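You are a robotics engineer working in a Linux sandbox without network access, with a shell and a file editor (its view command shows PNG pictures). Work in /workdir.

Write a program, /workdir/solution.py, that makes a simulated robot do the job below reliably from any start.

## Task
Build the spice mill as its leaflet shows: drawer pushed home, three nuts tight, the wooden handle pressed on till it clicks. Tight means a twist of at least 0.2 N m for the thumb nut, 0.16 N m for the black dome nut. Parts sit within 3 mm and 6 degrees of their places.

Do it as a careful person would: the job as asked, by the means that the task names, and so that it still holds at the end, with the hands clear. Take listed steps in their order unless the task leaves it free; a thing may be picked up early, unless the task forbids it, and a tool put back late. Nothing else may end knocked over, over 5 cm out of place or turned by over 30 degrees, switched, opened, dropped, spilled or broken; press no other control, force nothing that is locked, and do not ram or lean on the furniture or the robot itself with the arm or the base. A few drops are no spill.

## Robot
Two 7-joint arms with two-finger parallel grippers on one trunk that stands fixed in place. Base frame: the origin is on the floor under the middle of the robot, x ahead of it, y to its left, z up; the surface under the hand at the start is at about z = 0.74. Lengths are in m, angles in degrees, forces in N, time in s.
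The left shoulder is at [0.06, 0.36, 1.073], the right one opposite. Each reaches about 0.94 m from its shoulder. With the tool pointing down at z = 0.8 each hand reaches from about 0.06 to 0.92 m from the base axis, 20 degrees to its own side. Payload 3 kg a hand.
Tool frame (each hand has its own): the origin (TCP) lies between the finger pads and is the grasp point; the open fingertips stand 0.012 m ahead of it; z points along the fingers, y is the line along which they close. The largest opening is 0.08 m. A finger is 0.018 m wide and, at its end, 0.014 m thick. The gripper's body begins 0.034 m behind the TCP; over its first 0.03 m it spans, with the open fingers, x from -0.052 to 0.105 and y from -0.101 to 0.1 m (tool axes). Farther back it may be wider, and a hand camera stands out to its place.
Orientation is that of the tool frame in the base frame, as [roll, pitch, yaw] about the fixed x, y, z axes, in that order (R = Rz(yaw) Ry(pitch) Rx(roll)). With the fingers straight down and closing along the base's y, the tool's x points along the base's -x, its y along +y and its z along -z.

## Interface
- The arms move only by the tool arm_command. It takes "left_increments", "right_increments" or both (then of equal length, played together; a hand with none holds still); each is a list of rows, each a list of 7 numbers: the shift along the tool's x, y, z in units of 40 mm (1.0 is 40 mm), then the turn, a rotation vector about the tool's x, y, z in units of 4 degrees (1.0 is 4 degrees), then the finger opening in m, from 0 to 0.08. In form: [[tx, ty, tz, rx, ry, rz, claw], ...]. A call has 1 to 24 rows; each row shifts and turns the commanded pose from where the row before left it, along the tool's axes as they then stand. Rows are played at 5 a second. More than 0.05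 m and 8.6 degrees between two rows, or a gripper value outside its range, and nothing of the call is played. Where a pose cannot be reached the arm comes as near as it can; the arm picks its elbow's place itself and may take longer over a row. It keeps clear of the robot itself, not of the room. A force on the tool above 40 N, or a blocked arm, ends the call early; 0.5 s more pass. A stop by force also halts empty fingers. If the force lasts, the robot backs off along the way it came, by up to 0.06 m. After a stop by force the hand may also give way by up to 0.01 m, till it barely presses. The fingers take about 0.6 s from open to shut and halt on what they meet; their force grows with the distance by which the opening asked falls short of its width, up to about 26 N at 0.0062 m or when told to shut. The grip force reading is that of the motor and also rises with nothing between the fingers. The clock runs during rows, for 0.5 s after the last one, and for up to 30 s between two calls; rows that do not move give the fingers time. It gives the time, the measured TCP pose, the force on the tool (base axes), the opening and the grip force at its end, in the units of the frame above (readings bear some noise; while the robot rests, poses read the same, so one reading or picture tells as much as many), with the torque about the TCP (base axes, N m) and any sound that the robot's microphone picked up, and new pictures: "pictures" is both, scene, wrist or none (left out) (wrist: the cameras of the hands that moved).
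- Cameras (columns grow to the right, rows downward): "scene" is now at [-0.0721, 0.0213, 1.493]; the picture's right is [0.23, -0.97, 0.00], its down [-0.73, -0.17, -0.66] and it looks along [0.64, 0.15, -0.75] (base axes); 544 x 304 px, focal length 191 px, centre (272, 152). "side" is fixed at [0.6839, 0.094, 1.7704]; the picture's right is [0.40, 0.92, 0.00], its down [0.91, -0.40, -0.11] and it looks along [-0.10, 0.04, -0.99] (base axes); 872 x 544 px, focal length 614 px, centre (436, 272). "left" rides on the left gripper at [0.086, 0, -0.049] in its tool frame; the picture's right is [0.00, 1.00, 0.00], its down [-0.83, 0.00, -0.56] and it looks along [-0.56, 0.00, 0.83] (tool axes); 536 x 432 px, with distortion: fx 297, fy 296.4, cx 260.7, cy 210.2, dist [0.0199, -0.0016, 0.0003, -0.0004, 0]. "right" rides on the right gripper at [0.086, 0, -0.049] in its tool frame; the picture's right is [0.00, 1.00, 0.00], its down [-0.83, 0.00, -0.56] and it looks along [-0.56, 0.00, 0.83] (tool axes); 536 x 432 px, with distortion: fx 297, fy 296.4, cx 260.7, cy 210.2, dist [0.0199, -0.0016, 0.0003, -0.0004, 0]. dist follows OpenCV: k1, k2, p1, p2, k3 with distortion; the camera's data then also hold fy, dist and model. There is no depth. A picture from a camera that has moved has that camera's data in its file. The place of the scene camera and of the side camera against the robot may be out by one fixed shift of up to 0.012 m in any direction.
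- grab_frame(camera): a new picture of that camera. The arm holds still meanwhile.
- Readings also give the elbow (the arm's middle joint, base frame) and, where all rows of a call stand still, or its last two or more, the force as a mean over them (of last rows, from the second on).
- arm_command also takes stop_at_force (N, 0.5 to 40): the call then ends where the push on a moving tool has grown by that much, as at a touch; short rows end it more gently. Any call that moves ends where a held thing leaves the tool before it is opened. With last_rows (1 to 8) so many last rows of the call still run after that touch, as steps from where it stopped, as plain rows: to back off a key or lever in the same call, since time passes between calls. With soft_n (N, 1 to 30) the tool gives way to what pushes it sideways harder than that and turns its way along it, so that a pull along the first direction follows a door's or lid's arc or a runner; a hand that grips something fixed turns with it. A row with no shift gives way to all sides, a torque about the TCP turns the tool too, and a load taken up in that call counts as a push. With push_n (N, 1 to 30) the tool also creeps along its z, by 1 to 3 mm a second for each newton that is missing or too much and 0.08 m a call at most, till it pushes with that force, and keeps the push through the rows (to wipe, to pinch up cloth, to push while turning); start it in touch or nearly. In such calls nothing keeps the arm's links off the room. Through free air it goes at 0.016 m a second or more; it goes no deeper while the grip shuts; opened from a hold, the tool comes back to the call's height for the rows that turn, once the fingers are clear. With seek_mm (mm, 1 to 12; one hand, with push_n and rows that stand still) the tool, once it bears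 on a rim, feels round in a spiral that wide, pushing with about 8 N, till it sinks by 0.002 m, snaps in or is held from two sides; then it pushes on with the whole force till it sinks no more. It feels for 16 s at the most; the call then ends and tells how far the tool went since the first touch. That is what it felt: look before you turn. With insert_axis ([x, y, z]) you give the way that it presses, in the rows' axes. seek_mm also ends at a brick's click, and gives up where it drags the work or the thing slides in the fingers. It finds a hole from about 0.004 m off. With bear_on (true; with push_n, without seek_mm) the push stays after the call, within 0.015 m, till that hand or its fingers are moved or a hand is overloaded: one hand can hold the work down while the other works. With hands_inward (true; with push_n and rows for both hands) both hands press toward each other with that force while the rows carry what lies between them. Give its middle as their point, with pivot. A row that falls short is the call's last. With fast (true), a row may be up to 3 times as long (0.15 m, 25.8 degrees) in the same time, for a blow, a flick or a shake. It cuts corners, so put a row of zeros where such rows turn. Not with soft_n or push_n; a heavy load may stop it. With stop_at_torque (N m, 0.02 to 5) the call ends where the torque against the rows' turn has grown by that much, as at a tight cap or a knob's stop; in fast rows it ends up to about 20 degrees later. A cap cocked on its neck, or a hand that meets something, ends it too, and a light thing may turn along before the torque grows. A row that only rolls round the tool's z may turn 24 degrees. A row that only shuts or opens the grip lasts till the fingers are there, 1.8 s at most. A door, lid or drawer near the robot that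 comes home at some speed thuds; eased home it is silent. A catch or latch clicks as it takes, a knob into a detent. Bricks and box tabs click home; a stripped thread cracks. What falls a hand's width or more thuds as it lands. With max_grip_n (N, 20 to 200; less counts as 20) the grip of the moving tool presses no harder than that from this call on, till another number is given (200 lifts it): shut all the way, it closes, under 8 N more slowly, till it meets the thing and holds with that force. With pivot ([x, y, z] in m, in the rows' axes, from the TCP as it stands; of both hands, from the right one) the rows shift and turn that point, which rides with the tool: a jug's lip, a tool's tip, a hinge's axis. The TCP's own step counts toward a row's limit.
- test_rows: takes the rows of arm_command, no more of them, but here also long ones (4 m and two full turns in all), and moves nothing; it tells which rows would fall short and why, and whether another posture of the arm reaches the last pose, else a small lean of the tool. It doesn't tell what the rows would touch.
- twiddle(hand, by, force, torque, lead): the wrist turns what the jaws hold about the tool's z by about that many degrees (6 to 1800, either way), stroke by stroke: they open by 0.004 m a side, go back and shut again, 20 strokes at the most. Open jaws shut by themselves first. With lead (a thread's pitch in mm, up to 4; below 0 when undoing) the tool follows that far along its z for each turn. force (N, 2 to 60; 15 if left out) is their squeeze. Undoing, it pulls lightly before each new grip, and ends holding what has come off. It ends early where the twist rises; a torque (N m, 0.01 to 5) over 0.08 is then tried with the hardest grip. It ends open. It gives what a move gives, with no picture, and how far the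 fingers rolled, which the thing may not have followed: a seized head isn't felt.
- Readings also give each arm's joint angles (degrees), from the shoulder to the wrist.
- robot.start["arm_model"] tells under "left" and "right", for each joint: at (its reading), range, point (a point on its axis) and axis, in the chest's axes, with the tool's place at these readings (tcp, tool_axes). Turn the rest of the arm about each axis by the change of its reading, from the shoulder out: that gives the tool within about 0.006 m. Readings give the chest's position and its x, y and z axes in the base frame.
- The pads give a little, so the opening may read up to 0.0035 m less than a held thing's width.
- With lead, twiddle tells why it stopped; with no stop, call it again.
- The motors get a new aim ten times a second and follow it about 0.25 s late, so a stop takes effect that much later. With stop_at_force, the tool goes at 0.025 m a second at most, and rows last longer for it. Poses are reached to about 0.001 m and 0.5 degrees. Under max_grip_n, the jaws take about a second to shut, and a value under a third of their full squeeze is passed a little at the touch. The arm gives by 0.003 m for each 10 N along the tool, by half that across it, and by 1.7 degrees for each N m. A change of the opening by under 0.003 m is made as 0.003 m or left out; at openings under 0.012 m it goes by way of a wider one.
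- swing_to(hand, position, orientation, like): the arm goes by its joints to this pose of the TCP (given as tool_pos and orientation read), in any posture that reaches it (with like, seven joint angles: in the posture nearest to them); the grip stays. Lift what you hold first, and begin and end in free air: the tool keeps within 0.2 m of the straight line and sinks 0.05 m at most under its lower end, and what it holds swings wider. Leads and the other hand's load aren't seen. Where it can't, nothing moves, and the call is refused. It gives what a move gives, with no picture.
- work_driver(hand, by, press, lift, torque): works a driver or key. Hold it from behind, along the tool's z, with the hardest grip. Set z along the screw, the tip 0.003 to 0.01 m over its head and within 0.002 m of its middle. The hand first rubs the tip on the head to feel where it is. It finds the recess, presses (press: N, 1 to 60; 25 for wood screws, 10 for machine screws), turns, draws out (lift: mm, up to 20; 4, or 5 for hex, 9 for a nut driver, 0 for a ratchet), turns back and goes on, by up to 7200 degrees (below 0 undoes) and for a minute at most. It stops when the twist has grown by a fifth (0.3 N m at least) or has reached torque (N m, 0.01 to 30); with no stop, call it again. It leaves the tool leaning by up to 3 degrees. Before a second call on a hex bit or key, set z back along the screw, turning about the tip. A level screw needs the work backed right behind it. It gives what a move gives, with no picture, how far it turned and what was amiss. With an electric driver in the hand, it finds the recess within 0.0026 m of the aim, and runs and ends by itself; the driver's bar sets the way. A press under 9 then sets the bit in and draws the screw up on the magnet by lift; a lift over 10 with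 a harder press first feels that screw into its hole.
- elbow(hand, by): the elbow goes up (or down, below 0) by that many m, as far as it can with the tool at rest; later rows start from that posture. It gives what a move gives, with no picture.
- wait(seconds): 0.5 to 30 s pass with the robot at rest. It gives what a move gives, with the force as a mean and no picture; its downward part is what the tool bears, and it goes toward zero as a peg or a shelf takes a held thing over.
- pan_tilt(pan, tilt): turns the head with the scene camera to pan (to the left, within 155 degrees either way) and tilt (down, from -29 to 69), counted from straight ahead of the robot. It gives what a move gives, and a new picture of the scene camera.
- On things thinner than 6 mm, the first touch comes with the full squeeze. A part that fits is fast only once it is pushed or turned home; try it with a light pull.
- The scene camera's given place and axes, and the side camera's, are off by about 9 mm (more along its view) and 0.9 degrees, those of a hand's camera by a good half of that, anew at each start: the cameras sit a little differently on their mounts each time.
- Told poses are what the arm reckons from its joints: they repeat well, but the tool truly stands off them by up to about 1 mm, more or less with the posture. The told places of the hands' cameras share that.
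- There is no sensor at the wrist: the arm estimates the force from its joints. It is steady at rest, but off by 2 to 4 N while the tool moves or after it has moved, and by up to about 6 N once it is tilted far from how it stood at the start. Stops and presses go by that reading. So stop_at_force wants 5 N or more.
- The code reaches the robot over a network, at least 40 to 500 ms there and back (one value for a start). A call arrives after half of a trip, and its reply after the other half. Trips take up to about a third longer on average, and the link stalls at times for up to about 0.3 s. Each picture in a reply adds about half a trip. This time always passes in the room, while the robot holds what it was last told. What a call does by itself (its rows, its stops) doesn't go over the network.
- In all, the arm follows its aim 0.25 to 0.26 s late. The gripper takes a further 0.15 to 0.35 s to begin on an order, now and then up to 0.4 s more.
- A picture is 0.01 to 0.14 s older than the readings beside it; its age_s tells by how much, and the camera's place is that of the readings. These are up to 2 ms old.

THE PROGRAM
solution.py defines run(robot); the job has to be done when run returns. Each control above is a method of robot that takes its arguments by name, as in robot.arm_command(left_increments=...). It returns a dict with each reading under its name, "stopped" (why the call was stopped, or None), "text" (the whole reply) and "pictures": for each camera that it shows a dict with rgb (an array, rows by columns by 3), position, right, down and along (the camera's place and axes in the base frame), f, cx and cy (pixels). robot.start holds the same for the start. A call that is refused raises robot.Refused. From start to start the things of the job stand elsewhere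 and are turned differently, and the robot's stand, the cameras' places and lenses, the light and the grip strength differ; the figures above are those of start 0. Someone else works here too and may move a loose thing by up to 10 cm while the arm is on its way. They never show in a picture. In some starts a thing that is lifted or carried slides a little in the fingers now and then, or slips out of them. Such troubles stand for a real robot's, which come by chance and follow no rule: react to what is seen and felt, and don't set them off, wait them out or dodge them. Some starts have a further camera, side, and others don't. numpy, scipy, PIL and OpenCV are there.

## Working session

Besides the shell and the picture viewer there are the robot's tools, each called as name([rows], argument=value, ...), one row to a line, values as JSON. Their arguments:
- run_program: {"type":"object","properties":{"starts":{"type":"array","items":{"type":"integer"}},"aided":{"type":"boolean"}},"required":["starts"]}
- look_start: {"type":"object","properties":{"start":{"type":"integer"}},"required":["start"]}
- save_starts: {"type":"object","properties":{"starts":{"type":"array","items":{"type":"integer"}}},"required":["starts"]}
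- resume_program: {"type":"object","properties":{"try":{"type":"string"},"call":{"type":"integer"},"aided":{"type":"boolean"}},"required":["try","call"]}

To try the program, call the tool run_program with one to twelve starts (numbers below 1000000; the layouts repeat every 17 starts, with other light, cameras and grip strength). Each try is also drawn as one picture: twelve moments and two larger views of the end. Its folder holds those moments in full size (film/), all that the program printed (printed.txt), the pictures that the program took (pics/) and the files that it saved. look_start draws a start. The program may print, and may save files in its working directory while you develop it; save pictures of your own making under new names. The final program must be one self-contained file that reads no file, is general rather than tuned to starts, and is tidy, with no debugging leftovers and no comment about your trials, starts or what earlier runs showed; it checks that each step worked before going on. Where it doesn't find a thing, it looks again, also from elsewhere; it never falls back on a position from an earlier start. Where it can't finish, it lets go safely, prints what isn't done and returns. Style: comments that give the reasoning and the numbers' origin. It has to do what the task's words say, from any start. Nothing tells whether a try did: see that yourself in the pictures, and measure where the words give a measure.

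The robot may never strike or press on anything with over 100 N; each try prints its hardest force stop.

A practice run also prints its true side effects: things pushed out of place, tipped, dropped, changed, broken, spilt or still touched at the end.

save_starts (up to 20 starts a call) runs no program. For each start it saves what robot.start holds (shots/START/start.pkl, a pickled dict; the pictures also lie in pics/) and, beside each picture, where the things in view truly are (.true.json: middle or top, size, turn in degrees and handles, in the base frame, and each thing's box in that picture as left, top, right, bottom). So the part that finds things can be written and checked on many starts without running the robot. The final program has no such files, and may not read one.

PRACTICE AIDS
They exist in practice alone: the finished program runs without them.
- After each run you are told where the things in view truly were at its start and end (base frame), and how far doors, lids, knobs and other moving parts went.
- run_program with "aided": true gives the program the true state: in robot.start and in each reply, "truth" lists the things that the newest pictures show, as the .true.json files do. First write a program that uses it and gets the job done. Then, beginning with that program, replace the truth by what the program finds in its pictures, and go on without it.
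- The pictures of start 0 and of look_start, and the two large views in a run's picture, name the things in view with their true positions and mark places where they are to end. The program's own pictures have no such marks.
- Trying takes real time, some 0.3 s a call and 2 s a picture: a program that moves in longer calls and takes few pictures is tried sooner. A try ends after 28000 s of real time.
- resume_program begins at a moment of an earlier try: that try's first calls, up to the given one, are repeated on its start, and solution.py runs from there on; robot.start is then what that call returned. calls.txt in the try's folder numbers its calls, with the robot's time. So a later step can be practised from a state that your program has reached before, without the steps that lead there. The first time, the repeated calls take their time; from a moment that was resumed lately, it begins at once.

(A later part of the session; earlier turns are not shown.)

```bash
cd /workdir && cat src/a_head.py src/b_geom.py src/d_parts.py src/f_arm.py
```

```text
"""Builds the spice mill in the twelve steps of its leaflet.

The hand cameras survey the table, which calibrates them, shows the parts and
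gives a map of all else that stands there.  Each part is then looked at from
close by, gripped, measured in the fingers, lowered onto the mill by feel and
looked at again.  A step that fails is begun anew from a fresh look.
"""
from functools import cached_property, lru_cache, wraps
from itertools import product

import cv2
import numpy as np
from numpy.linalg import inv, norm
from scipy.optimize import least_squares
from scipy.spatial.transform import Rotation

MM = 0.001
TABLE = 0.74   # as the task gives it; the survey measures it anew


class Trouble(Exception):
    """A step went otherwise than planned."""


# ---------------------------------------------------------------------------
# Poses are 4 x 4 matrices; lengths are in m and angles in degrees.
# ---------------------------------------------------------------------------

def turn(axis, angle):
    """Rotation about the axis 0, 1 or 2; an array of angles gives a stack."""
    a = np.radians(angle)
    i, j = (axis + 1) % 3, (axis + 2) % 3
    T = np.tile(np.eye(4), np.shape(a) + (1, 1))
    T[..., i, i] = T[..., j, j] = np.cos(a)
    T[..., j, i] = np.sin(a)
    T[..., i, j] = -np.sin(a)
    return T


def rx(angle):
    return turn(0, angle)


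def ry(angle):
    return turn(1, angle)


def rz(angle):
    return turn(2, angle)


def shift(x=0.0, y=0.0, z=0.0):
    T = np.eye(4)
    T[:3, 3] = x, y, z
    return T


def mm(x=0.0, y=0.0, z=0.0):
    return shift(x * MM, y * MM, z * MM)


def pose(position, rotation):
    T = shift(*position)
    T[:3, :3] = rotation
    return T


def twist(v):
    """The pose of a shift v[:3] with a rotation vector v[3:] (radians)."""
    T = np.tile(np.eye(4), v.shape[:-1] + (1, 1))
    T[..., :3, :3], T[..., :3, 3] = Rotation.from_rotvec(v[..., 3:]).as_matrix(), v[..., :3]
    return T


def apply(T, points):
    return points @ np.swapaxes(T[..., :3, :3], -1, -2) + T[..., None, :3, 3]


def rotvec(T):
    return Rotation.from_matrix(T[:3, :3]).as_rotvec()


def angle_of(T):
    return np.degrees(norm(rotvec(T)))


def yaw_of(T):
    return np.degrees(np.arctan2(T[1, 0], T[0, 0]))


def tilt_of(T):
    return np.degrees(np.arccos(np.clip(T[2, 2], -1, 1)))


def apart(A, B):
    return norm(A[:3, 3] - B[:3, 3])


def wrap(angle, period=360):
    return (angle + period / 2) % period - period / 2


def unit(v):
    return v / np.maximum(norm(v, axis=-1, keepdims=True), 1e-12)


def between(A, B, share):
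    """The pose part of the way from A to B, straight and turning evenly."""
    T = A @ twist(np.r_[0, 0, 0, share * rotvec(inv(A) @ B)])
    T[:3, 3] = A[:3, 3] + share * (B[:3, 3] - A[:3, 3])
    return T


def steps_to(A, B, step):
    """Poses after A up to B, at most `step` and 5 degrees apart."""
    count = 1 + int(max(apart(A, B) / step, angle_of(inv(A) @ B) / 5))
    return [between(A, B, (k + 1) / count) for k in range(count)]


DOWN = ry(180)   # fingers down, closing along y, camera on the robot's side
# ---------------------------------------------------------------------------
# The kit.  Sizes were measured in close pictures of the parts.  Each origin
# is the middle of the underside; the case's +x is its open end.
# ---------------------------------------------------------------------------

CASE = Shape([Box((-78, 78), (-55, 55), (0, 12), "black"), Box((-72, 72), (-47.5, 47.5), (12, 50), "walnut"),
              Box((-78, 78), (-55, 55), (50, 64), "walnut")]
             + [Lathe([(0, 64), (6, 64), (6, 105), (3, 105), (3, 124), (0, 124)], "steel", mm(x)) for x in (-64, 64)],
             [Box((-40, 90), (-28, 28), (12, 50)), rod(23.4, 56, 64), rod(4.3, 50, 56)], step=3)
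DRAWER = Shape([Box((-63.5, 38), (-27.5, 27.5), (0, 35.5), "wood"), Box((38, 44.4), (-27.5, 27.5), (0, 35.5), "walnut"),
                Lathe([(0, 44.4), (4, 44.4), (4, 55.5), (8.5, 55.5), (8.5, 64.5), (0, 64.5)], "brass",
                      mm(z=17.7) @ ry(90))],
               [Box((-60, 34.5), (-24, 24), (3, 35.5))], step=3)
RING = Shape([tube(17.2, 22.7, 0, 21, "iron")])
SPINDLE = Shape([Lathe([(0, 0), (4, 0), (4, 5), (15.5, 5), (7, 25), (0, 25)], "iron"), rod(4, 25, 81, "steel"),
                 Box((-3, 3), (-3, 3), (81, 92), "steel"), rod(3, 92, 104, "steel")])
HOPPER = Shape([Lathe([(23.5, 0), (29, 0), (29, 14), (46, 38), (46, 40), (43, 40), (22, 15), (22, 13)], "copper")], step=3)
BAR = Shape([Box((-76, 76), (-11, 11), (0, 8), "black")], [rod(4.6, 0, 8), rod(3.9, 0, 8, at=mm(-64)), rod(3.9, 0, 8, at=mm(64))])
NUT = Shape([Lathe([(4, 0), (7.3, 0), (7.3, 5.2), (12.9, 5.2), (12.9, 15), (4, 15)], "brass")])
WASHER = Shape([tube(5, 13, 0, 4, "white")])
COLLAR = Shape([tube(4.7, 12.3, 0, 15, None), tube(4.7, 12.3, 15, 15.5, "steel")])
CRANK = Shape([Box((-12, 12), (-12, 12), (0, 10), "red"), Box((12, 91), (-7, 7), (0, 4), "red"), rod(3, 4, 22, "steel", mm(83.5))],
              [Box((-3.4, 3.4), (-3.4, 3.4), (0, 10))])
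DOME = Shape([Lathe([(3, 0), (12.7, 0), (12.7, 12), (11.5, 16.5), (9.5, 18.5), (6.5, 20.5), (3.5, 21.6), (0, 22), (0, 15), (3, 15)], "black")])
HANDLE = Shape([Lathe([(2.8, 0), (9, 0), (9, 18.5), (14, 22.65), (14, 31), (13.4, 33), (12.3, 34.5), (10.5, 35.5), (0, 36), (0, 20), (2.8, 20)], "wood")])
REST = Shape([Box((-35, -25), (-80, 80), (0, 14), "wood"), Box((25, 35), (-80, 80), (0, 14), "wood"), Box((-25, 25), (-7, 7), (0, 7), "wood")], step=3)
HOLDER = Shape([Box((-25, 25), (-25, 25), (0, 18), "wood")], [rod(5, 0, 18)], step=3)


def lying(shape, height, roll=0.0, pitch=0.0):
    """The pose of a shape that is rolled and pitched, with its middle so many mm above the table."""
    return mm(z=height) @ ry(pitch) @ rx(roll) @ shift(*-shape.middle)


class Grasp:
    """The tool's pose in a part's frame, and the part's width there in mm.  A grasp that holds
    the part `askew` serves only to put it down, where it then falls back to rest."""

    def __init__(self, pose, width, cost=0.0, askew=None):
        self.put, self.pose = pose, pose if askew is None else askew @ pose
        self.width, self.cost = width * MM, cost
        self.opening = self.width + 10 * MM


def fingertips(tip, lean=0, x=0, spin=0):
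    """The tool with its fingertips' lowest corner `tip` mm up.  A positive lean lifts the camera."""
    a = np.radians(lean)
    return mm(x, 0, tip + 12 * np.cos(a) + 9 * abs(np.sin(a))) @ rz(spin) @ ry(lean) @ DOWN


def pinches(width, tip, leans=(0, 15, -15, 28, 40, 50), x=0, spins=(0,), cost=0):
    return [Grasp(fingertips(tip, lean, x, spin), width, cost + (lean / 25) ** 2) for lean in leans for spin in spins]


def rolled_pinches(roll):
    """Upright pinches of the hub's and the arm's edges, for a crank that lies rolled over on its lowest corner."""
    askew, aside = mm(z=5) @ rx(-roll) @ mm(z=-11.3), mm(y=3 * np.sin(np.radians(roll)))
    return [Grasp((aside if x else mm()) @ grasp.pose, width, grasp.cost, askew)
            for (x, width), tip in product(((0, 25), (35, 13.5), (65, 13.5)), (2, 4.2))
            for grasp in pinches(width, tip, (0, 20, -20, 40), x, (0, 180), 3.5 + tip / 4)]


class Kind:
    """`period` is the turn after which a part looks the same (0 if it is round), `rests` are the ways it may
    lie about, and `doubt` is how far it may be from the nearest of them, in mm and degrees."""

    def __init__(self, name, shape, period, grasps=(), rests=(np.eye(4),), doubt=None, count=1):
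        self.name, self.shape, self.period, self.count = name, shape, period, count
        self.grasps = sorted(grasps, key=lambda grasp: grasp.cost)
        self.rests = [shift(*-apply(rest, shape.middle[None])[0, :2]) @ rest for rest in rests]
        self.doubt = np.array(doubt or (2, 2, 0, 0, 0, 3 if period else 0), float)
        self.turns = rz(np.arange(0, 360, period or 15))


class Thing:
    def __init__(self, kind, pose):
        self.kind, self.name, self.shape, self.pose = kind, kind.name, kind.shape, pose

    @property
    def middle(self):
        return apply(self.pose, self.shape.middle[None])[0]


# Fingers stay clear of what a part sinks into or is laid on, and the palm stays above the spindle's top.
HANDLE_LIES = lying(HANDLE, 12.7, 0, 77.55)
ON_RAILS = np.eye(4), mm(z=14)
KINDS = {kind.name: kind for kind in (
    Kind("case", CASE, 180),
    # The hopper is wider than the jaws, so it is pinched by its wall, which slopes by 36 degrees.
    Kind("hopper", HOPPER, 0, [Grasp(mm(0, -45, 40) @ rx(36) @ rz(spin) @ DOWN, 6.5) for spin in (0, 180)]),
    Kind("drawer", DRAWER, 360, pinches(56, 15, (-20, -12), 34, (180,)) + pinches(56, 15, (30, 42), 34, cost=1)
         + pinches(56, 15, (0, 30), -5, (0, 180), 3) + pinches(10, 24, (0, 25), 39.5, (90, 270), 4)),
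    Kind("bar", BAR, 180, pinches(22, 1.2, (0, 15), 40, (180,)) + pinches(22, 1.2, (0, 15, 37), 40, cost=0.5), ON_RAILS),
    # A crank that has rolled over is held by the ends of its hub, above the arm.
    Kind("crank", CRANK, 360, pinches(24, 2, spins=(0, 180)) + pinches(24, 5, (0, 20, -20, 37, -37), spins=(90, 270), cost=2)
         + pinches(14, 1, (0, 25), 45, (0, 180), 3) + rolled_pinches(38) + rolled_pinches(-38),
         [lying(CRANK, *way) for way in ((11,), (26,), (21, 0, 11), (15, 38), (15, -38), (22, 38, -8), (22, -38, -8))],
         (2, 2, 3, 8, 6, 4)),
    # At 37 degrees a corner of the fingertip is right under the grasp point.
    Kind("washer", WASHER, 0, pinches(25.5, 1, (0, 37)), ON_RAILS),
    Kind("ring", RING, 0, pinches(45.5, 10)),
    Kind("nut", NUT, 0, pinches(26.6, 4.5), count=2),
    Kind("spindle", SPINDLE, 0, pinches(8, 63)),
    Kind("dome", DOME, 0, pinches(25.4, 3)),
    Kind("collar", COLLAR, 0, pinches(24.6, 4)),
    Kind("rest", REST, 180),
    Kind("holder", HOLDER, 90),
    # The handle lies on its head and the end of its stem, so the hand leans both there and on the mill.
    Kind("handle", HANDLE, 0, [Grasp(mm(z=27) @ ry(lean) @ DOWN @ mm(z=-2.5), 28, cost)
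                               for lean, cost in ((-52, 0), (52, 0.5), (-66, 1), (66, 1.5), (-38, 1), (38, 1.5), (-78, 3), (78, 3), (-105, 4), (105, 4))]
         + [Grasp(inv(HANDLE_LIES) @ grasp.pose, 38, grasp.cost) for grasp in pinches(38, 2, (0, 25), 0, (90, 270), 6)],
         [HANDLE_LIES], (2, 2, 0, 0, 0, 8)),
)}


class Step:
    """A part's seat in the frame of what it goes `on`, the pose in which the hand lets go of it, and the way in mm
    back from there to where it is clear of the mill.  `slack` is its play when let go, in mm and degrees."""

    def __init__(self, name, seat, back, leave=np.eye(4), wiggle=(), slack=(0.5, 0.5, 2, 0, 0, 0), on="case"):
        self.kind, self.seat, self.leave = KINDS[name], seat, leave @ seat
        self.wiggle, self.slack, self.on = wiggle, slack, on
        self.back = np.array(back if np.ndim(back) else (0, 0, back)) * MM


# The leaflet's order.  Nuts slide on till 6 mm over their seats, where the thread begins.  The wiggles
# are turns to try: the bar has two studs to meet, and the crank's square hole has 17 degrees of play.
CRANK_SLACK = (0.5, 0.5, 1.5, 1, 4, 6)
STEPS = [
    Step("drawer", mm(30, 0, 12), (64, 0, 0), mm(48, 0, 1), slack=(3, 0.7, 0.5, 0, 0, 1)),
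    Step("ring", mm(z=56), 8),
    Step("spindle", mm(z=51), 27, slack=(0.3, 0.3, 2, 1, 1, 0)),
    Step("hopper", mm(z=64), 92),
    Step("bar", mm(z=105), 51, wiggle=(1, -1, 2, -2)),
    Step("nut", mm(64, 0, 113), 6.4, mm(z=5.6)),
    Step("nut", mm(-64, 0, 113), 6.4, mm(z=5.6)),
    Step("washer", mm(z=113), 43),
    Step("collar", mm(z=117), 39),
    Step("crank", mm(z=133), 23, wiggle=(13, 26, 39, -13, -26, -39, 45, 19, -19, 32, -32, 6, -6), slack=CRANK_SLACK),
    Step("dome", mm(z=143), 7, mm(z=6)),
    Step("handle", mm(83.5, 0, 4), 16, mm(z=2), on="crank"),
]
# ---------------------------------------------------------------------------
# The arms.  Link lengths and joint ranges are those of robot.start["arm_model"].
# ---------------------------------------------------------------------------

UPPER_ARM = np.array([0.0825, 0, 0.316])
FOREARM = np.array([-0.0825, 0, 0.384])
WRIST, HAND = 0.088, 0.207
JOINT_RANGE = np.array([[-164, 164], [-99, 99], [-164, 164], [6, 174], [-164, 164], [-33, 179], [-209, 119]])

# Balls (x, y, z, radius in mm) that cover the links, by the frame they ride on.
BALLS = {
    0: [(0, 0, 130, 65), (0, 0, 210, 65)],
    1: [(-82, 0, -60, 65), (0, -55, 0, 62), (0, 55, 0, 62)],
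    2: [(-82, 0, 90, 62), (-82, 0, 170, 62)],
    3: [(0, 55, -160, 48), (0, 85, -110, 35), (0, 90, -60, 38), (0, 80, 0, 55)],
    4: [(0, 0, 0, 58), (-88, 0, -25, 55), (-88, 0, 25, 52)],
    5: [(0, 0, -135, 50), (0, -58, -120, 36), (0, 58, -120, 36)],
}
HAND_BALLS = np.array([(0, -55, -65, 55), (0, 55, -65, 55), (80, 0, -50, 35), (0, 0, -10, 35)]) * MM
COMPASS = unit(np.array([d for d in product((-1, 0, 1), (-1, 0, 1), (-1, 0)) if any(d)]))

# The gripper, from the task's figures and the hand cameras' view of the fingers.
PALM = Shape([Box((-28, 28), (-102, 102), (-100, -34)), Box((-52, -28), (-22, 22), (-100, -55)),
              Box((28, 68), (-12, 12), (-62, -34)), Box((68, 107), (-18, 18), (-72, -32))], step=6)
PALM_POINTS = np.vstack([PALM.skin[:, :3], PALM.edges[::2, :3]])
FINGER = [((-9, 9), (0, 14), (-6, 12)), ((-10, 10), (7, 21), (-15, -6)),
          ((-10, 10), (12, 27), (-24, -15)), ((-10, 10), (18, 33), (-34, -24))]


@lru_cache(None)
def fingers(opening):
    """The shape of both fingers at an opening in whole mm."""
    return Shape([Box(x, sorted(side * (opening / 2 + np.array(y))), z)
                  for x, y, z in FINGER for side in (-1, 1)], step=5)


def finger_points(opening):
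    return fingers(round(opening / MM)).edges[:, :3]


def placed(balls, frame):
    centres = apply(frame, balls[:, :3])
    return np.concatenate([centres, np.broadcast_to(balls[:, 3:], centres[..., :1].shape)], -1)


class Arm:
    def __init__(self, robot, side):
        self.robot, self.side, self.reading = robot, side, robot.start
        self.outward = 1 if side == "left" else -1
        # The left arm counts its odd joints the other way round.
        self.signs = np.where(np.arange(7) % 2, 1, -self.outward)
        self.tool, self.claw = self.read_tool, self.opening
        self.shoulder = np.zeros(3)
        self.shoulder = self.tool[:3, 3] - self.frames(self.joints)[-1][:3, 3]
        self.park = shift(0.3, 0.36 * self.outward, 1.15) @ DOWN
        self.park_joints = min(self.postures(self.park), key=self.strain)
        self.mount, self.cast = np.eye(4), None   # the camera's true place against its told one, and its colour cast
        self.cameras = []                         # its told places against the tool's
        self.load = self.grasp = None             # the thing held, and how
        self.exit = None                          # the opening and the pose by which to leave a tight place
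        self.heard = False

    @property
    def read_tool(self):
        rotation = Rotation.from_euler("xyz", self.reading[self.side + "_orientation"], degrees=True)
        return pose(self.reading[self.side + "_tool_pos"], rotation.as_matrix())

    @property
    def joints(self):
        return np.array(self.reading[self.side + "_joint angles"])

    @property
    def opening(self):
        return self.reading[self.side + "_gripper_width"]

    def frames(self, joints):
        """Upper arm, elbow before and after its joint, wrist likewise, and tool."""
        q = joints * self.signs
        frames = [shift(*self.shoulder) @ rz(q[..., 0]) @ ry(q[..., 1])]
        frames.append(frames[-1] @ rz(q[..., 2]) @ shift(*UPPER_ARM))
        frames.append(frames[-1] @ ry(q[..., 3]))
        frames.append(frames[-1] @ shift(*FOREARM) @ rz(q[..., 4]))
        frames.append(frames[-1] @ ry(q[..., 5]))
        frames.append(frames[-1] @ shift(-WRIST) @ rz(q[..., 6]) @ shift(z=HAND))
        return frames

    def balls(self, joints):
        frames = self.frames(joints)
        return np.concatenate([placed(np.array(balls) * MM, frames[k]) for k, balls in BALLS.items()], -2)

    def bulk(self, joints):
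        return np.concatenate([self.balls(joints), placed(HAND_BALLS, self.frames(joints)[-1])], -2)

    def postures(self, tool):
        """All postures that reach a pose, in closed form for each angle of the last joint."""
        q7 = np.arange(*JOINT_RANGE[6], 2.0) * self.signs[6]
        wrist = tool @ shift(z=-HAND) @ rz(-q7) @ shift(WRIST)
        reach = np.einsum("nji,nj->ni", wrist[:, :3, :3], wrist[:, :3, 3] - self.shoulder)
        a, b = norm(UPPER_ARM), norm(FOREARM)
        with np.errstate(invalid="ignore"):
            q4 = np.degrees(np.arccos(((reach ** 2).sum(1) - a * a - b * b) / (2 * a * b))
                            + np.arctan2(*UPPER_ARM[::2]) - np.arctan2(*FOREARM[::2]))
            along = (ry(-q4)[:, :3, :3] @ UPPER_ARM + FOREARM)[:, 2]
            half = np.degrees(np.arccos(along / np.hypot(reach[:, 0], reach[:, 2])))
        found = []
        for bend, flip in product((1, -1), repeat=2):
            q6 = np.degrees(np.arctan2(-reach[:, 0], reach[:, 2])) + bend * half
            x, y, _ = np.einsum("nij,nj->in", ry(q6)[:, :3, :3], reach)
            q5 = 180 - np.degrees(np.arctan2(y, x))
            R = wrist @ ry(-q6) @ rz(-q5) @ ry(-q4)
            q123 = np.degrees([np.arctan2(flip * R[:, 1, 2], flip * R[:, 0, 2]),
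                               flip * np.arccos(np.clip(R[:, 2, 2], -1, 1)),
                               np.arctan2(flip * R[:, 2, 1], -flip * R[:, 2, 0])])
            found.append(np.c_[q123.T, q4, q5, q6, q7] * self.signs)
        middle = JOINT_RANGE.mean(1)
        q = middle + wrap(np.vstack(found) - middle)
        # Rows need some play at each joint; at 26 degrees the elbow is straight.
        return q[(self.play(q) > 6).all(1) & (q[:, 3] > 42)]

    def follow(self, joints, tool):
        """For each of these postures the nearest that reaches the pose; NaN where none is near."""
        postures = np.vstack([self.postures(tool), np.full(7, 1e3)])
        nearest = postures[norm(joints[..., None, :] - postures, axis=-1).argmin(-1)]
        return np.where(np.abs(nearest - joints).max(-1, keepdims=True) < 60, nearest, np.nan)

    @staticmethod
    def play(joints):
        return np.minimum(joints - JOINT_RANGE[:, 0], JOINT_RANGE[:, 1] - joints)

    def strain(self, joints):
        """Small for an upright elbow that is well bent, and joints far from their ends."""
        ease = ((joints[..., [0, 2, 4]] / [90, 45, 140]) ** 2).sum(-1)
        cramp = (np.maximum(0, 1 - self.play(joints) / 25) ** 2).sum(-1)
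        return ease + 2 * cramp + np.maximum(0, (70 - joints[..., 3]) / 20) ** 2

    def call(self, control, **arguments):
        try:
            self.reading = getattr(self.robot, control)(**arguments)
        except self.robot.Refused as refusal:
            raise Trouble(f"the {self.side} arm refused: {refusal}") from None
        self.tool = self.read_tool
        self.heard |= any(word in str(self.reading.get("heard")) for word in ("snap", "click"))
        if self.load and self.opening < self.grasp.width / 2:
            name, self.load = self.load.name, None
            raise Trouble(f"the {name} slipped out of the fingers")
        return self.reading["stopped"]

    def swing(self, joints, tool):
        angles = Rotation.from_matrix(tool[:3, :3]).as_euler("xyz", degrees=True)
        if self.call("swing_to", hand=self.side, position=tool[:3, 3].tolist(), orientation=angles.tolist(), like=joints.tolist()):
            raise Trouble(f"the {self.side} arm's swing ended early: {self.reading['stopped']}")

    def rows(self, poses, **options):
        """Plays the steps from pose to pose; returns why they stopped, if they did."""
        steps = [inv(a) @ b for a, b in zip(poses, poses[1:])]
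        rows = [[*(s[:3, 3] / 0.04).tolist(), *(np.degrees(rotvec(s)) / 4).tolist(), self.claw] for s in steps]
        for first in range(0, len(rows), 24):
            if self.call("arm_command", **{self.side + "_increments": rows[first:first + 24]}, **options):
                return self.reading["stopped"]
        if apart(self.tool, poses[-1]) < 1.5 * MM:   # steps are truer than the reading, which is noisy
            self.tool = poses[-1]
        return None

    def line(self, goal, step=12 * MM, **options):
        return self.rows([self.tool, *steps_to(self.tool, goal, step), goal], **options)

    def move(self, goal, step=12 * MM):
        """A straight move through free air."""
        if self.line(goal, step) or apart(self.tool, goal) > 8 * MM:
            raise Trouble(f"the {self.side} arm fell short of its aim: {self.reading['stopped']}")

    def feel(self, goal, step=2 * MM, force=6):
        """A slow move that ends at a touch; returns how far short of the goal it ended."""
        self.line(goal, step, stop_at_force=force)
        return apart(self.tool, goal)

    def grip(self, opening):
        if abs(opening - self.claw) > MM or abs(opening - self.opening) > 3 * MM:
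            self.claw = float(np.clip(opening, 0, 0.08))
            self.rows([self.tool] * 2)
        return self.opening

    def leave(self):
        """Backs out of a tight place, letting go of all but a load."""
        if self.exit:
            (opening, goal), self.exit = self.exit, None
            if not self.load:
                self.grip(opening)
            self.move(goal)

    def look(self):
        """A picture.  The camera's told place is steadier than the tool's, so it gives the tool's too."""
        view = View(self.robot.grab_frame(camera=self.side)["pictures"][self.side], self)
        offset = inv(self.read_tool @ CAMERA) @ view.told
        self.cameras.append(np.r_[offset[:3, 3], rotvec(offset)])
        self.tool = view.told @ inv(CAMERA @ twist(np.mean(self.cameras, 0)))
        return view
```

```bash
cd /workdir && cat src/g_room.py src/h_plan.py
```

```text
# ---------------------------------------------------------------------------
# The room, as a map of heights above the table.
# ---------------------------------------------------------------------------

GRID = Grid(*SURVEYED, 2 * MM)
CEILING = 0.27   # nothing on the table is taller; the hands start above this


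def depths(view, views):
    """For each pixel the depth at which its pattern matches that of two or more neighbouring views, else 0."""
    near = sorted(views, key=lambda other: apart(other.pose, view.pose) + 0.3 * norm(other.pose[:3, 2] - view.pose[:3, 2]))[1:6]
    best, found, half = np.ones_like(view.pattern), np.zeros_like(view.pattern), np.diag([0.5, 0.5, 1])
    for nearness in np.linspace(1 / 0.16, 1 / 0.6, 80):
        total = 0
        for other in near:
            T = inv(other.pose) @ view.pose
            homography = half @ other.lens @ (T[:3, :3] + np.outer(T[:3, 3], [0, 0, nearness])) @ inv(half @ view.lens)
            total = total + warp(other.pattern, homography, best.shape)
        match = blur(total * view.pattern, 5)
        found[match > best], best = 1 / nearness, np.maximum(match, best)
    return cv2.resize(cv2.erode(found, disc(4)), view.clear.shape[::-1], interpolation=cv2.INTER_NEAREST)


def scenery(views, things):
    """Where the table is, and the heights of all that is no part of the kit.
    The air is free wherever a camera saw through it, to the bare table or to a matched pattern."""
    known = cv2.dilate(np.uint8(heights(things, GRID) > 0), disc(10))
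    bare, seen = (sum(view.from_above(getattr(view, mask), GRID).astype(int) for view in views) for mask in ("bare", "clear"))
    # Patches of the table's colour on other things are small, and so are knots and the gaps between planks.
    table = np.uint8(bare > 0.5 * seen) | known
    for change, radius in (cv2.MORPH_OPEN, 4), (cv2.MORPH_CLOSE, 6), (cv2.MORPH_OPEN, 12):
        table = cv2.morphologyEx(table, change, disc(radius))
    labels = cv2.connectedComponents(table)[1]
    table = np.uint8(labels == np.bincount(labels[labels > 0]).argmax())
    top, points = np.full(GRID.shape, CEILING, np.float32), GRID.points(*np.indices(GRID.shape))
    for view in views:
        on_table = warp(table, inv(view.plane(GRID, TABLE)), view.clear.shape)
        free = depths(view, views) - 6 * MM if (view.clear > on_table).mean() > 0.2 else np.zeros(on_table.shape, "f")
        free = np.where(on_table, np.float32(cv2.erode(view.bare, disc(2))), free * view.clear)
        depth = np.float32((points - view.eye) @ view.pose[:3, 2])
        for z in np.arange(0, CEILING, 0.01):
            limit = view.from_above(free, GRID, TABLE + z, cv2.INTER_NEAREST)
            top[(limit > np.abs(depth + z * view.pose[2, 2])) & (top > z)] = z
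    top[(table > 0) & (top < 0.05)] = 0
    top = cv2.dilate(top * (1 - known), disc(1)) * (1 - known)
    top[:int(np.median(table.argmax(0))) + 12] = 0   # between the robot and the table
    top[:, table.sum(0) < 0.1 / GRID.cell] = 2       # beside the table there may be a wall
    return table > 0, top


class Way:
    """How an arm gets to work: it swings to `hover`, arriving in the posture `joints`, and goes on straight to `tool`."""

    def __init__(self, arm, joints, hover, tool, opening, cost):
        self.arm, self.joints, self.hover, self.tool, self.opening, self.cost = arm, joints, hover, tool, opening, cost


def cheapest(ways):
    return min(filter(None, ways), key=lambda way: way.cost, default=None)


class Relief:
    """Tests of what stays clear of the room and of the other arm.  Margins are in mm."""

    def __init__(self, top, arms, luck):
        top[0, np.abs(GRID.points(0, np.arange(GRID.shape[1]))[:, 1]) < 0.2] = 0.4   # the trunk
        self.top, self.luck = top, luck
        self.rivals = {arm: other.bulk(other.park_joints) for arm, other in (arms, arms[::-1])}

    @remembered
    def grown(self, margin):
        return cv2.dilate(self.top, disc(margin * MM / GRID.cell + 0.5))

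    def clears(self, points, beside, above):
        return (points[..., 2] - TABLE - above * MM > self.grown(beside)[GRID.index(points)]).all(-1)

    def clears_arm(self, arm, joints, hand=True):
        balls = arm.balls(np.nan_to_num(joints))
        skin = (balls[..., None, :3] + balls[..., None, 3:] * COMPASS).reshape(len(joints), -1, 3)
        own, rival = (arm.bulk(np.nan_to_num(joints)) if hand else balls)[:, :, None], self.rivals[arm]
        gap = norm(own[..., :3] - rival[:, :3], axis=-1) - own[..., 3] - rival[:, 3]
        return np.isfinite(joints).all(1) & self.clears(skin, 20, 10) & (gap > 15 * MM).all((1, 2))

    def tightness(self, poses, opening):
        """A cost for how close the hand comes to things along the poses."""
        path = np.array([poses[0]] + [between(a, b, share) for a, b in zip(poses, poses[1:]) for share in (0.33, 0.67, 1)])
        tips, palm = (apply(path, points).reshape(-1, 3) for points in (finger_points(opening), PALM_POINTS))
        if not (self.clears(tips, 2, 0.3) and self.clears(palm, 4, 2.5)):
            return np.inf
        return np.dot([1.5, 1.5, 0.5], [not self.clears(*test) for test in ((tips, 6, 0.3), (palm, 10, 3), (palm, 20, 3))])

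    def way(self, arm, poses, opening, cost=0.0, tool=None, hand=True):
        """The easiest way for an arm along the poses, or None.  It works at the last one, or else at `tool`."""
        cost += self.tightness(poses, opening)
        joints = arm.postures(poses[0]) if cost < np.inf else []
        if not len(joints):
            return None
        far = ((joints - arm.joints) ** 2).sum(1) / 250 ** 2
        best = np.argsort(arm.strain(joints) + far)[:24]
        track = joints = joints[best]
        strain = np.zeros(len(joints))
        for T in poses:
            track = arm.follow(track, T)
            strain = np.where(self.clears_arm(arm, track, hand), np.maximum(strain, arm.strain(track)), np.inf)
            if strain.min() == np.inf:
                return None
        k = np.argmin(strain + far[best])
        return Way(arm, joints[k], poses[0], poses[-1] if tool is None else tool, opening, cost + strain[k] + far[best][k] + self.luck())

    def swings(self, arm, a, b, body, wary):
        """Whether the swing between two postures is clear.  Unless wary, it may leave a place tighter than the margins."""
        path = np.linspace(a, b, 50)
        if not self.clears_arm(arm, path[0 if wary else 8:]).all():
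            return False
        tools = arm.frames(path)[-1]
        at = tools[:, :3, 3]
        # swing_to refuses to stray by 0.2 m from the straight line or to sink by 0.05 m.
        return (norm(at - np.linspace(at[0], at[-1], 50), axis=1).max() < 0.17 and at[:, 2].min() > at[[0, -1], 2].min() - 0.04
                and self.clears(apply(tools, body), *((14, 12) if wary else (3, 3))).all())

    def route(self, arm, joints, goal, body):
        """The lowest clear way to a posture: a pose to rise to, and the postures to swing through.
        Where no single swing is clear, a tree of swings is grown through random postures on the way."""
        starts, ends, dice = [(arm.joints, arm.tool)], [(joints, goal)], np.random.default_rng(0)
        for stops, z in product((starts, ends), (0.025, 0.025, 0.03, 0.04, 0.05, 0.06)):
            q, T = stops[-1]
            stops.append((arm.follow(q, shift(z=z) @ T), shift(z=z) @ T))
        ends[1:] = [(q, T) for q, T in ends[1:] if self.swings(arm, joints, q, body, False)]
        for wary in True, False:
            for (a, start), (b, end) in sorted(product(starts, ends), key=lambda pair: pair[0][1][2, 3] + pair[1][1][2, 3]):
                if self.swings(arm, a, b, body, wary):
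                    return start, [(b, end), (joints, goal)]
            tree = [(start, [(a, start)]) for a, start in starts if np.isfinite(a).all()]
            for breadth in np.linspace(0, 40, 400):
                q = arm.joints + dice.uniform(0.1, 0.9) * (joints - arm.joints) + dice.normal(0, breadth, 7)
                T = arm.frames(q)[-1]
                if arm.play(q).min() < 6 or q[3] < 42 or T[2, 2] > -0.3 or not self.swings(arm, q, q, body, True):
                    continue
                for start, stops in sorted(tree, key=lambda branch: norm(branch[1][-1][0] - q) + 60 * len(branch[1]))[:12]:
                    if self.swings(arm, stops[-1][0], q, body, wary):
                        for b, end in ends:
                            if self.swings(arm, b, q, body, wary):
                                return start, [*stops[1:], (q, T), (b, end), (joints, goal)]
                        tree.append((start, [*stops, (q, T)]))
                        break
        raise Trouble(f"the {arm.side} arm finds no clear way")
# ---------------------------------------------------------------------------
# Planning: which hand takes a thing how, and where there is room for it.
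# ---------------------------------------------------------------------------

HOVER = mm(z=-75)   # from this far back the camera looks straight at the grasp point
LIFT = np.array([0, 0, 0.01])
HEADINGS = np.arange(0, 360, 15)
MIDDLE = np.array([0.5, 0.03, TABLE])   # where both arms reach easily

# The case is lifted from inside its recess, with the palm slanting between the posts.
CASE_GRASPS = [Grasp(fingertips(57.5, spin=spin), 15) for spin in (40, 140, 220, 320)]
CASE_FOOT = np.vstack([CASE.edges[CASE.edges[:, 2] == 0, :3], CASE.skin[::40, :3] * [1, 1, 0]])


def drawer_path(case):
    step = STEPS[0]
    return np.vstack([apply(case @ shift(*share * step.back) @ step.leave, DRAWER.edges[::3, :3]) for share in (0, 0.5, 1.2)])


def uncovered(relief, part):
    return relief.clears(skin_toward(part, part.middle + [0, 0, 9])[0], 0, -4)


class Planner:
    def __init__(self, robot):
        self.arms = [Arm(robot, side) for side in ("left", "right")]
        self.things = []   # what lies about
        self.mill = []     # the case and the parts that sit on it
        # Till the table has been seen, the arms keep high and hardly wider than they stand at first.
        width = max(0.52, *(np.abs(arm.bulk(arm.joints)[:, 1]).max() + 0.06 for arm in self.arms)) + 0.04
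        wide = np.abs(GRID.points(*np.indices(GRID.shape))[..., 1]) > width
        self.table, self.scenery = None, np.where(wide, 2, CEILING - 0.02).astype(np.float32)
        self.failures, self.dice = 0, np.random.default_rng(0)

    @property
    def case(self):
        return self.mill[0].pose

    def fitted(self, name):
        return [part for part in self.mill if part.name == name][-1]

    def loose(self, name):
        return [thing for thing in self.things if thing.name == name]

    def others(self, *things):
        return [thing for thing in self.things + self.mill if thing not in things]

    def other_arm(self, arm):
        return self.arms[arm is self.arms[0]]

    def relief(self, *without):
        """After a failure, chance has a say in the costs, so that another way is tried."""
        return Relief(np.maximum(self.scenery, heights(self.others(*without), GRID)), self.arms,
                      lambda: self.failures * self.dice.random())

    @staticmethod
    def to_part(relief, arm, part, grasp):
        tools = part.pose @ part.kind.turns @ grasp.pose
        return cheapest(relief.way(arm, [tool @ HOVER, tool], grasp.opening) for tool in tools)

    @staticmethod
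    def to_goal(relief, arm, goals, grasp, back, wiggle=()):
        """The way in with the part, and out again without it.  `goals` are poses of the part with a cost each."""
        ways = []
        for goal, cost in goals:
            tool = goal @ grasp.put
            entry = shift(*back + 12 * MM * unit(back)) @ tool
            above = [mm(z=150) @ entry] * int(back[2] < MM)   # the drawer would hide the case from the camera
            turned = [goal @ rz(share * max(wiggle)) @ grasp.pose for share in (0.9, 0, -0.9, 0) if wiggle]
            ways.append(relief.way(arm, [*above, entry, tool, *turned, tool @ HOVER], grasp.opening, cost, tool))
        return cheapest(ways)

    def transfer(self, part, goals, back, wiggle=()):
        """The cheapest grasp in which one hand can both take the part and bring it to a goal, with the way to the part."""
        relief, best = self.relief(part), (np.inf, None)
        if not uncovered(relief, part):
            return None
        for grasp, arm in product(part.kind.grasps, self.arms):
            there = grasp.cost < best[0] and (grasp.put is grasp.pose or back is LIFT) and self.to_part(relief, arm, part, grasp)
            on = there and grasp.cost + there.cost < best[0] and self.to_goal(relief, arm, goals, grasp, back, wiggle)
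            if on and grasp.cost + there.cost + on.cost < best[0]:
                best = grasp.cost + there.cost + on.cost, (grasp, there)
        return best[1]

    def goals(self, step):
        """The poses in which a part may be left on the mill, and the way back from them."""
        turns = [(turn, 0) for turn in step.kind.turns]
        if step.kind.name == "crank":
            turns = [(rz(heading), cost) for heading, cost in self.crank_headings()]
        base = self.fitted(step.on).pose
        return [(base @ step.leave @ turn, cost) for turn, cost in turns], base[:3, :3] @ step.back

    def spare_places(self, part):
        """Roomy patches of table that both hands reach, away from the mill; for each, the part's poses there."""
        free = np.uint8(self.table & (self.relief().top == 0))
        free[GRID.index(drawer_path(self.case))] = 0
        room = cv2.distanceTransform(free, cv2.DIST_L2, 5) * GRID.cell - part.shape.radius
        points = GRID.points(*np.indices(GRID.shape))
        merit = (np.minimum(room, 0.05) + np.minimum(norm(points - self.case[:3, 3], axis=2), 0.18) / 2
                 - 0.6 * norm(points - MIDDLE, axis=2) ** 2 - (room < 0.01))
        while merit.max() > 0:
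            spot = points[np.unravel_index(np.argmax(merit), GRID.shape)]
            merit[norm(points - spot, axis=2) < 0.07] = 0
            yield shift(*spot) @ rz(HEADINGS[::2]) @ part.kind.rests[0]

    def can_take(self, part, *without):
        relief = self.relief(part, *without)
        return uncovered(relief, part) and any(self.to_part(relief, arm, part, grasp) for grasp in part.kind.grasps for arm in self.arms)

    def to_nut(self, relief, nut, arms, hand=True):
        """Straight down onto a nut whose underside ends at this pose, with room to spin the hand."""
        grasp = KINDS["nut"].grasps[0]
        tools = nut @ rz(HEADINGS) @ grasp.pose
        if relief.tightness(tools[::2], grasp.opening) == np.inf:
            return None
        return cheapest(relief.way(arm, [tool @ HOVER, tool], grasp.opening, hand=hand) for arm in arms for tool in tools[::2])

    def to_fork(self, relief, crank):
        """One hand's way to hold the crank's end between its fingers, lying level under the other, which turns the dome nut."""
        pairs = []
        for arm, lean in product(self.arms, (80, 70)):
            tool = crank @ mm(83.5, 0, -2) @ ry(lean) @ rz(180) @ DOWN @ mm(z=-7)
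            fork = relief.way(arm, [mm(z=20) @ tool @ mm(z=-60), tool @ mm(z=-30), tool], 0.02, (80 - lean) / 20)
            if fork:
                other = self.other_arm(arm)
                parked, relief.rivals[other] = relief.rivals[other], arm.bulk(arm.follow(fork.joints, tool))
                turn = self.to_nut(relief, crank @ mm(z=10), [other], hand=False)
                relief.rivals[other] = parked
                pairs += [(fork.cost + turn.cost, fork, turn)] if turn else []
        return min(pairs, key=lambda pair: pair[0], default=None)

    def crank_headings(self, enough=24):
        """Where the crank may point while the dome nut is tightened, the nearer to the drawer's end the better."""
        relief, found = self.relief(*(thing for thing in self.things if thing.kind.grasps and thing.name != "handle")), []
        for heading in sorted(wrap(HEADINGS), key=abs):
            pair = len(found) < enough and self.to_fork(relief, self.case @ mm(z=133) @ rz(heading))
            found += [(heading, pair[0] + abs(heading) / 60)] if pair else []
        return found

    def to_knob(self, relief, x):
        """The way for shut fingers to push the drawer's knob from x mm before the case's middle till it is home."""
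        ways = []
        for arm, (lean, spin, lead) in product(self.arms, ((-20, 180, 12.6), (-12, 180, 11.3), (35, 0, 14.3))):
            start, end = (self.case @ fingertips(20, lean, at + lead, spin) for at in (x + 8, 93))
            ways.append(relief.way(arm, [start @ HOVER, start, end], 0, lean > 0))
        return cheapest(ways)

    def awkwardness(self, drawer):
        """A cost for building the mill where the case now is; infinite if the drawer or the hands lack room."""
        if not self.relief(drawer, self.mill[0]).clears(drawer_path(self.case), 8, 4):
            return np.inf
        relief, (goals, back) = self.relief(drawer), self.goals(STEPS[0])
        ways = [self.to_knob(relief, 143), *(self.to_nut(relief, self.case @ mm(x, 0, 113), self.arms) for x in (64, -64)),
                cheapest(self.to_goal(relief, arm, goals, grasp, back) for grasp in drawer.kind.grasps for arm in self.arms)]
        headings = self.crank_headings(4) if all(ways) else []
        if len(headings) < 2:
            return np.inf
        return sum(way.cost for way in ways) + min(cost for _, cost in headings) + 2 * (not self.transfer(drawer, goals, back))

    def hindered(self):
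        """How many parts the growing mill would keep the hands from, each at its turn."""
        things, mill, count = self.things, self.mill, 0
        self.things, self.mill = list(things), list(mill)
        for step in STEPS:
            for part in self.loose(step.kind.name)[:1]:
                count += apart(part.pose, self.case) < 0.3 and not self.can_take(part) and self.can_take(part, *self.mill)
                self.things.remove(part)
            self.mill.append(Thing(step.kind, self.fitted(step.on).pose @ step.seat))
        self.things, self.mill = things, mill
        return count

    def case_places(self, drawer):
        """Free places for the case with room for the drawer, the near and central ones first."""
        case, start, tried = self.mill[0], self.case, []
        places = np.array([shift(x, y, TABLE) @ rz(heading) for x, y, heading in
                           product(np.arange(0.36, 0.7, 0.015), np.arange(-0.18, 0.32, 0.015), HEADINGS)])
        places = places[self.table[GRID.index(apply(places, CASE_FOOT))].all(1)]
        places = places[self.relief(case).clears(apply(places, CASE_FOOT), 12, -1)]
        places = places[self.relief(case, drawer).clears(apply(places, drawer_path(np.eye(4))[::5]), 10, 4)]
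        turns = wrap(np.degrees(np.arctan2(places[:, 1, 0], places[:, 0, 0])) - yaw_of(start))
        costs = (norm(places[:, :3, 3] - start[:3, 3], axis=1) + 2 * norm(places[:, :3, 3] - MIDDLE, axis=1)) / 0.1 + np.abs(turns) / 60
        for place in places[np.argsort(costs)]:
            if len(tried) < 60 and not any(apart(place, T) < 0.04 and angle_of(inv(place) @ T) < 20 for T in tried):
                tried.append(place)
        return tried

    def carry(self, goal):
        """A grasp of the case, the way to it, and the case's poses on its short, low way to the goal."""
        start, relief = self.case, self.relief(self.mill[0])
        path = np.array([between(start, goal, share) for share in np.linspace(0, 1, 25)])
        # The arm sags by 5 mm under the case's 17 N.
        path = [*shift(z=relief.grown(6)[GRID.index(apply(path, CASE_FOOT))].max() + 15 * MM) @ path[::4], goal]
        way = cheapest(relief.way(arm, [start @ grasp.pose @ HOVER, *np.array([start, *path]) @ grasp.pose], 0.016,
                                  tool=start @ grasp.pose) for arm in self.arms for grasp in CASE_GRASPS)
        return way and (Grasp(inv(start) @ way.tool, 15), way, path)

    def case_move(self):
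        """How to carry the case to the best place for building; None if it stands there."""
        if not self.loose("drawer"):
            raise Trouble("the drawer is not in sight")
        drawer, case, start, best = self.loose("drawer")[0], self.mill[0], self.case, (np.inf, None)
        for goal in [start, *self.case_places(drawer)]:
            case.pose = goal
            cost = (goal is not start) * (4 + apart(goal, start) / 0.1) + self.awkwardness(drawer)
            cost += 10 * self.hindered() if cost < best[0] else 0
            case.pose = start
            move = None if goal is start or cost >= best[0] else self.carry(goal)
            if cost < best[0] and (move or goal is start):
                best = cost, move
        if best[0] == np.inf:
            raise Trouble("there is no place for the case with room for the drawer")
        return best[1]
```

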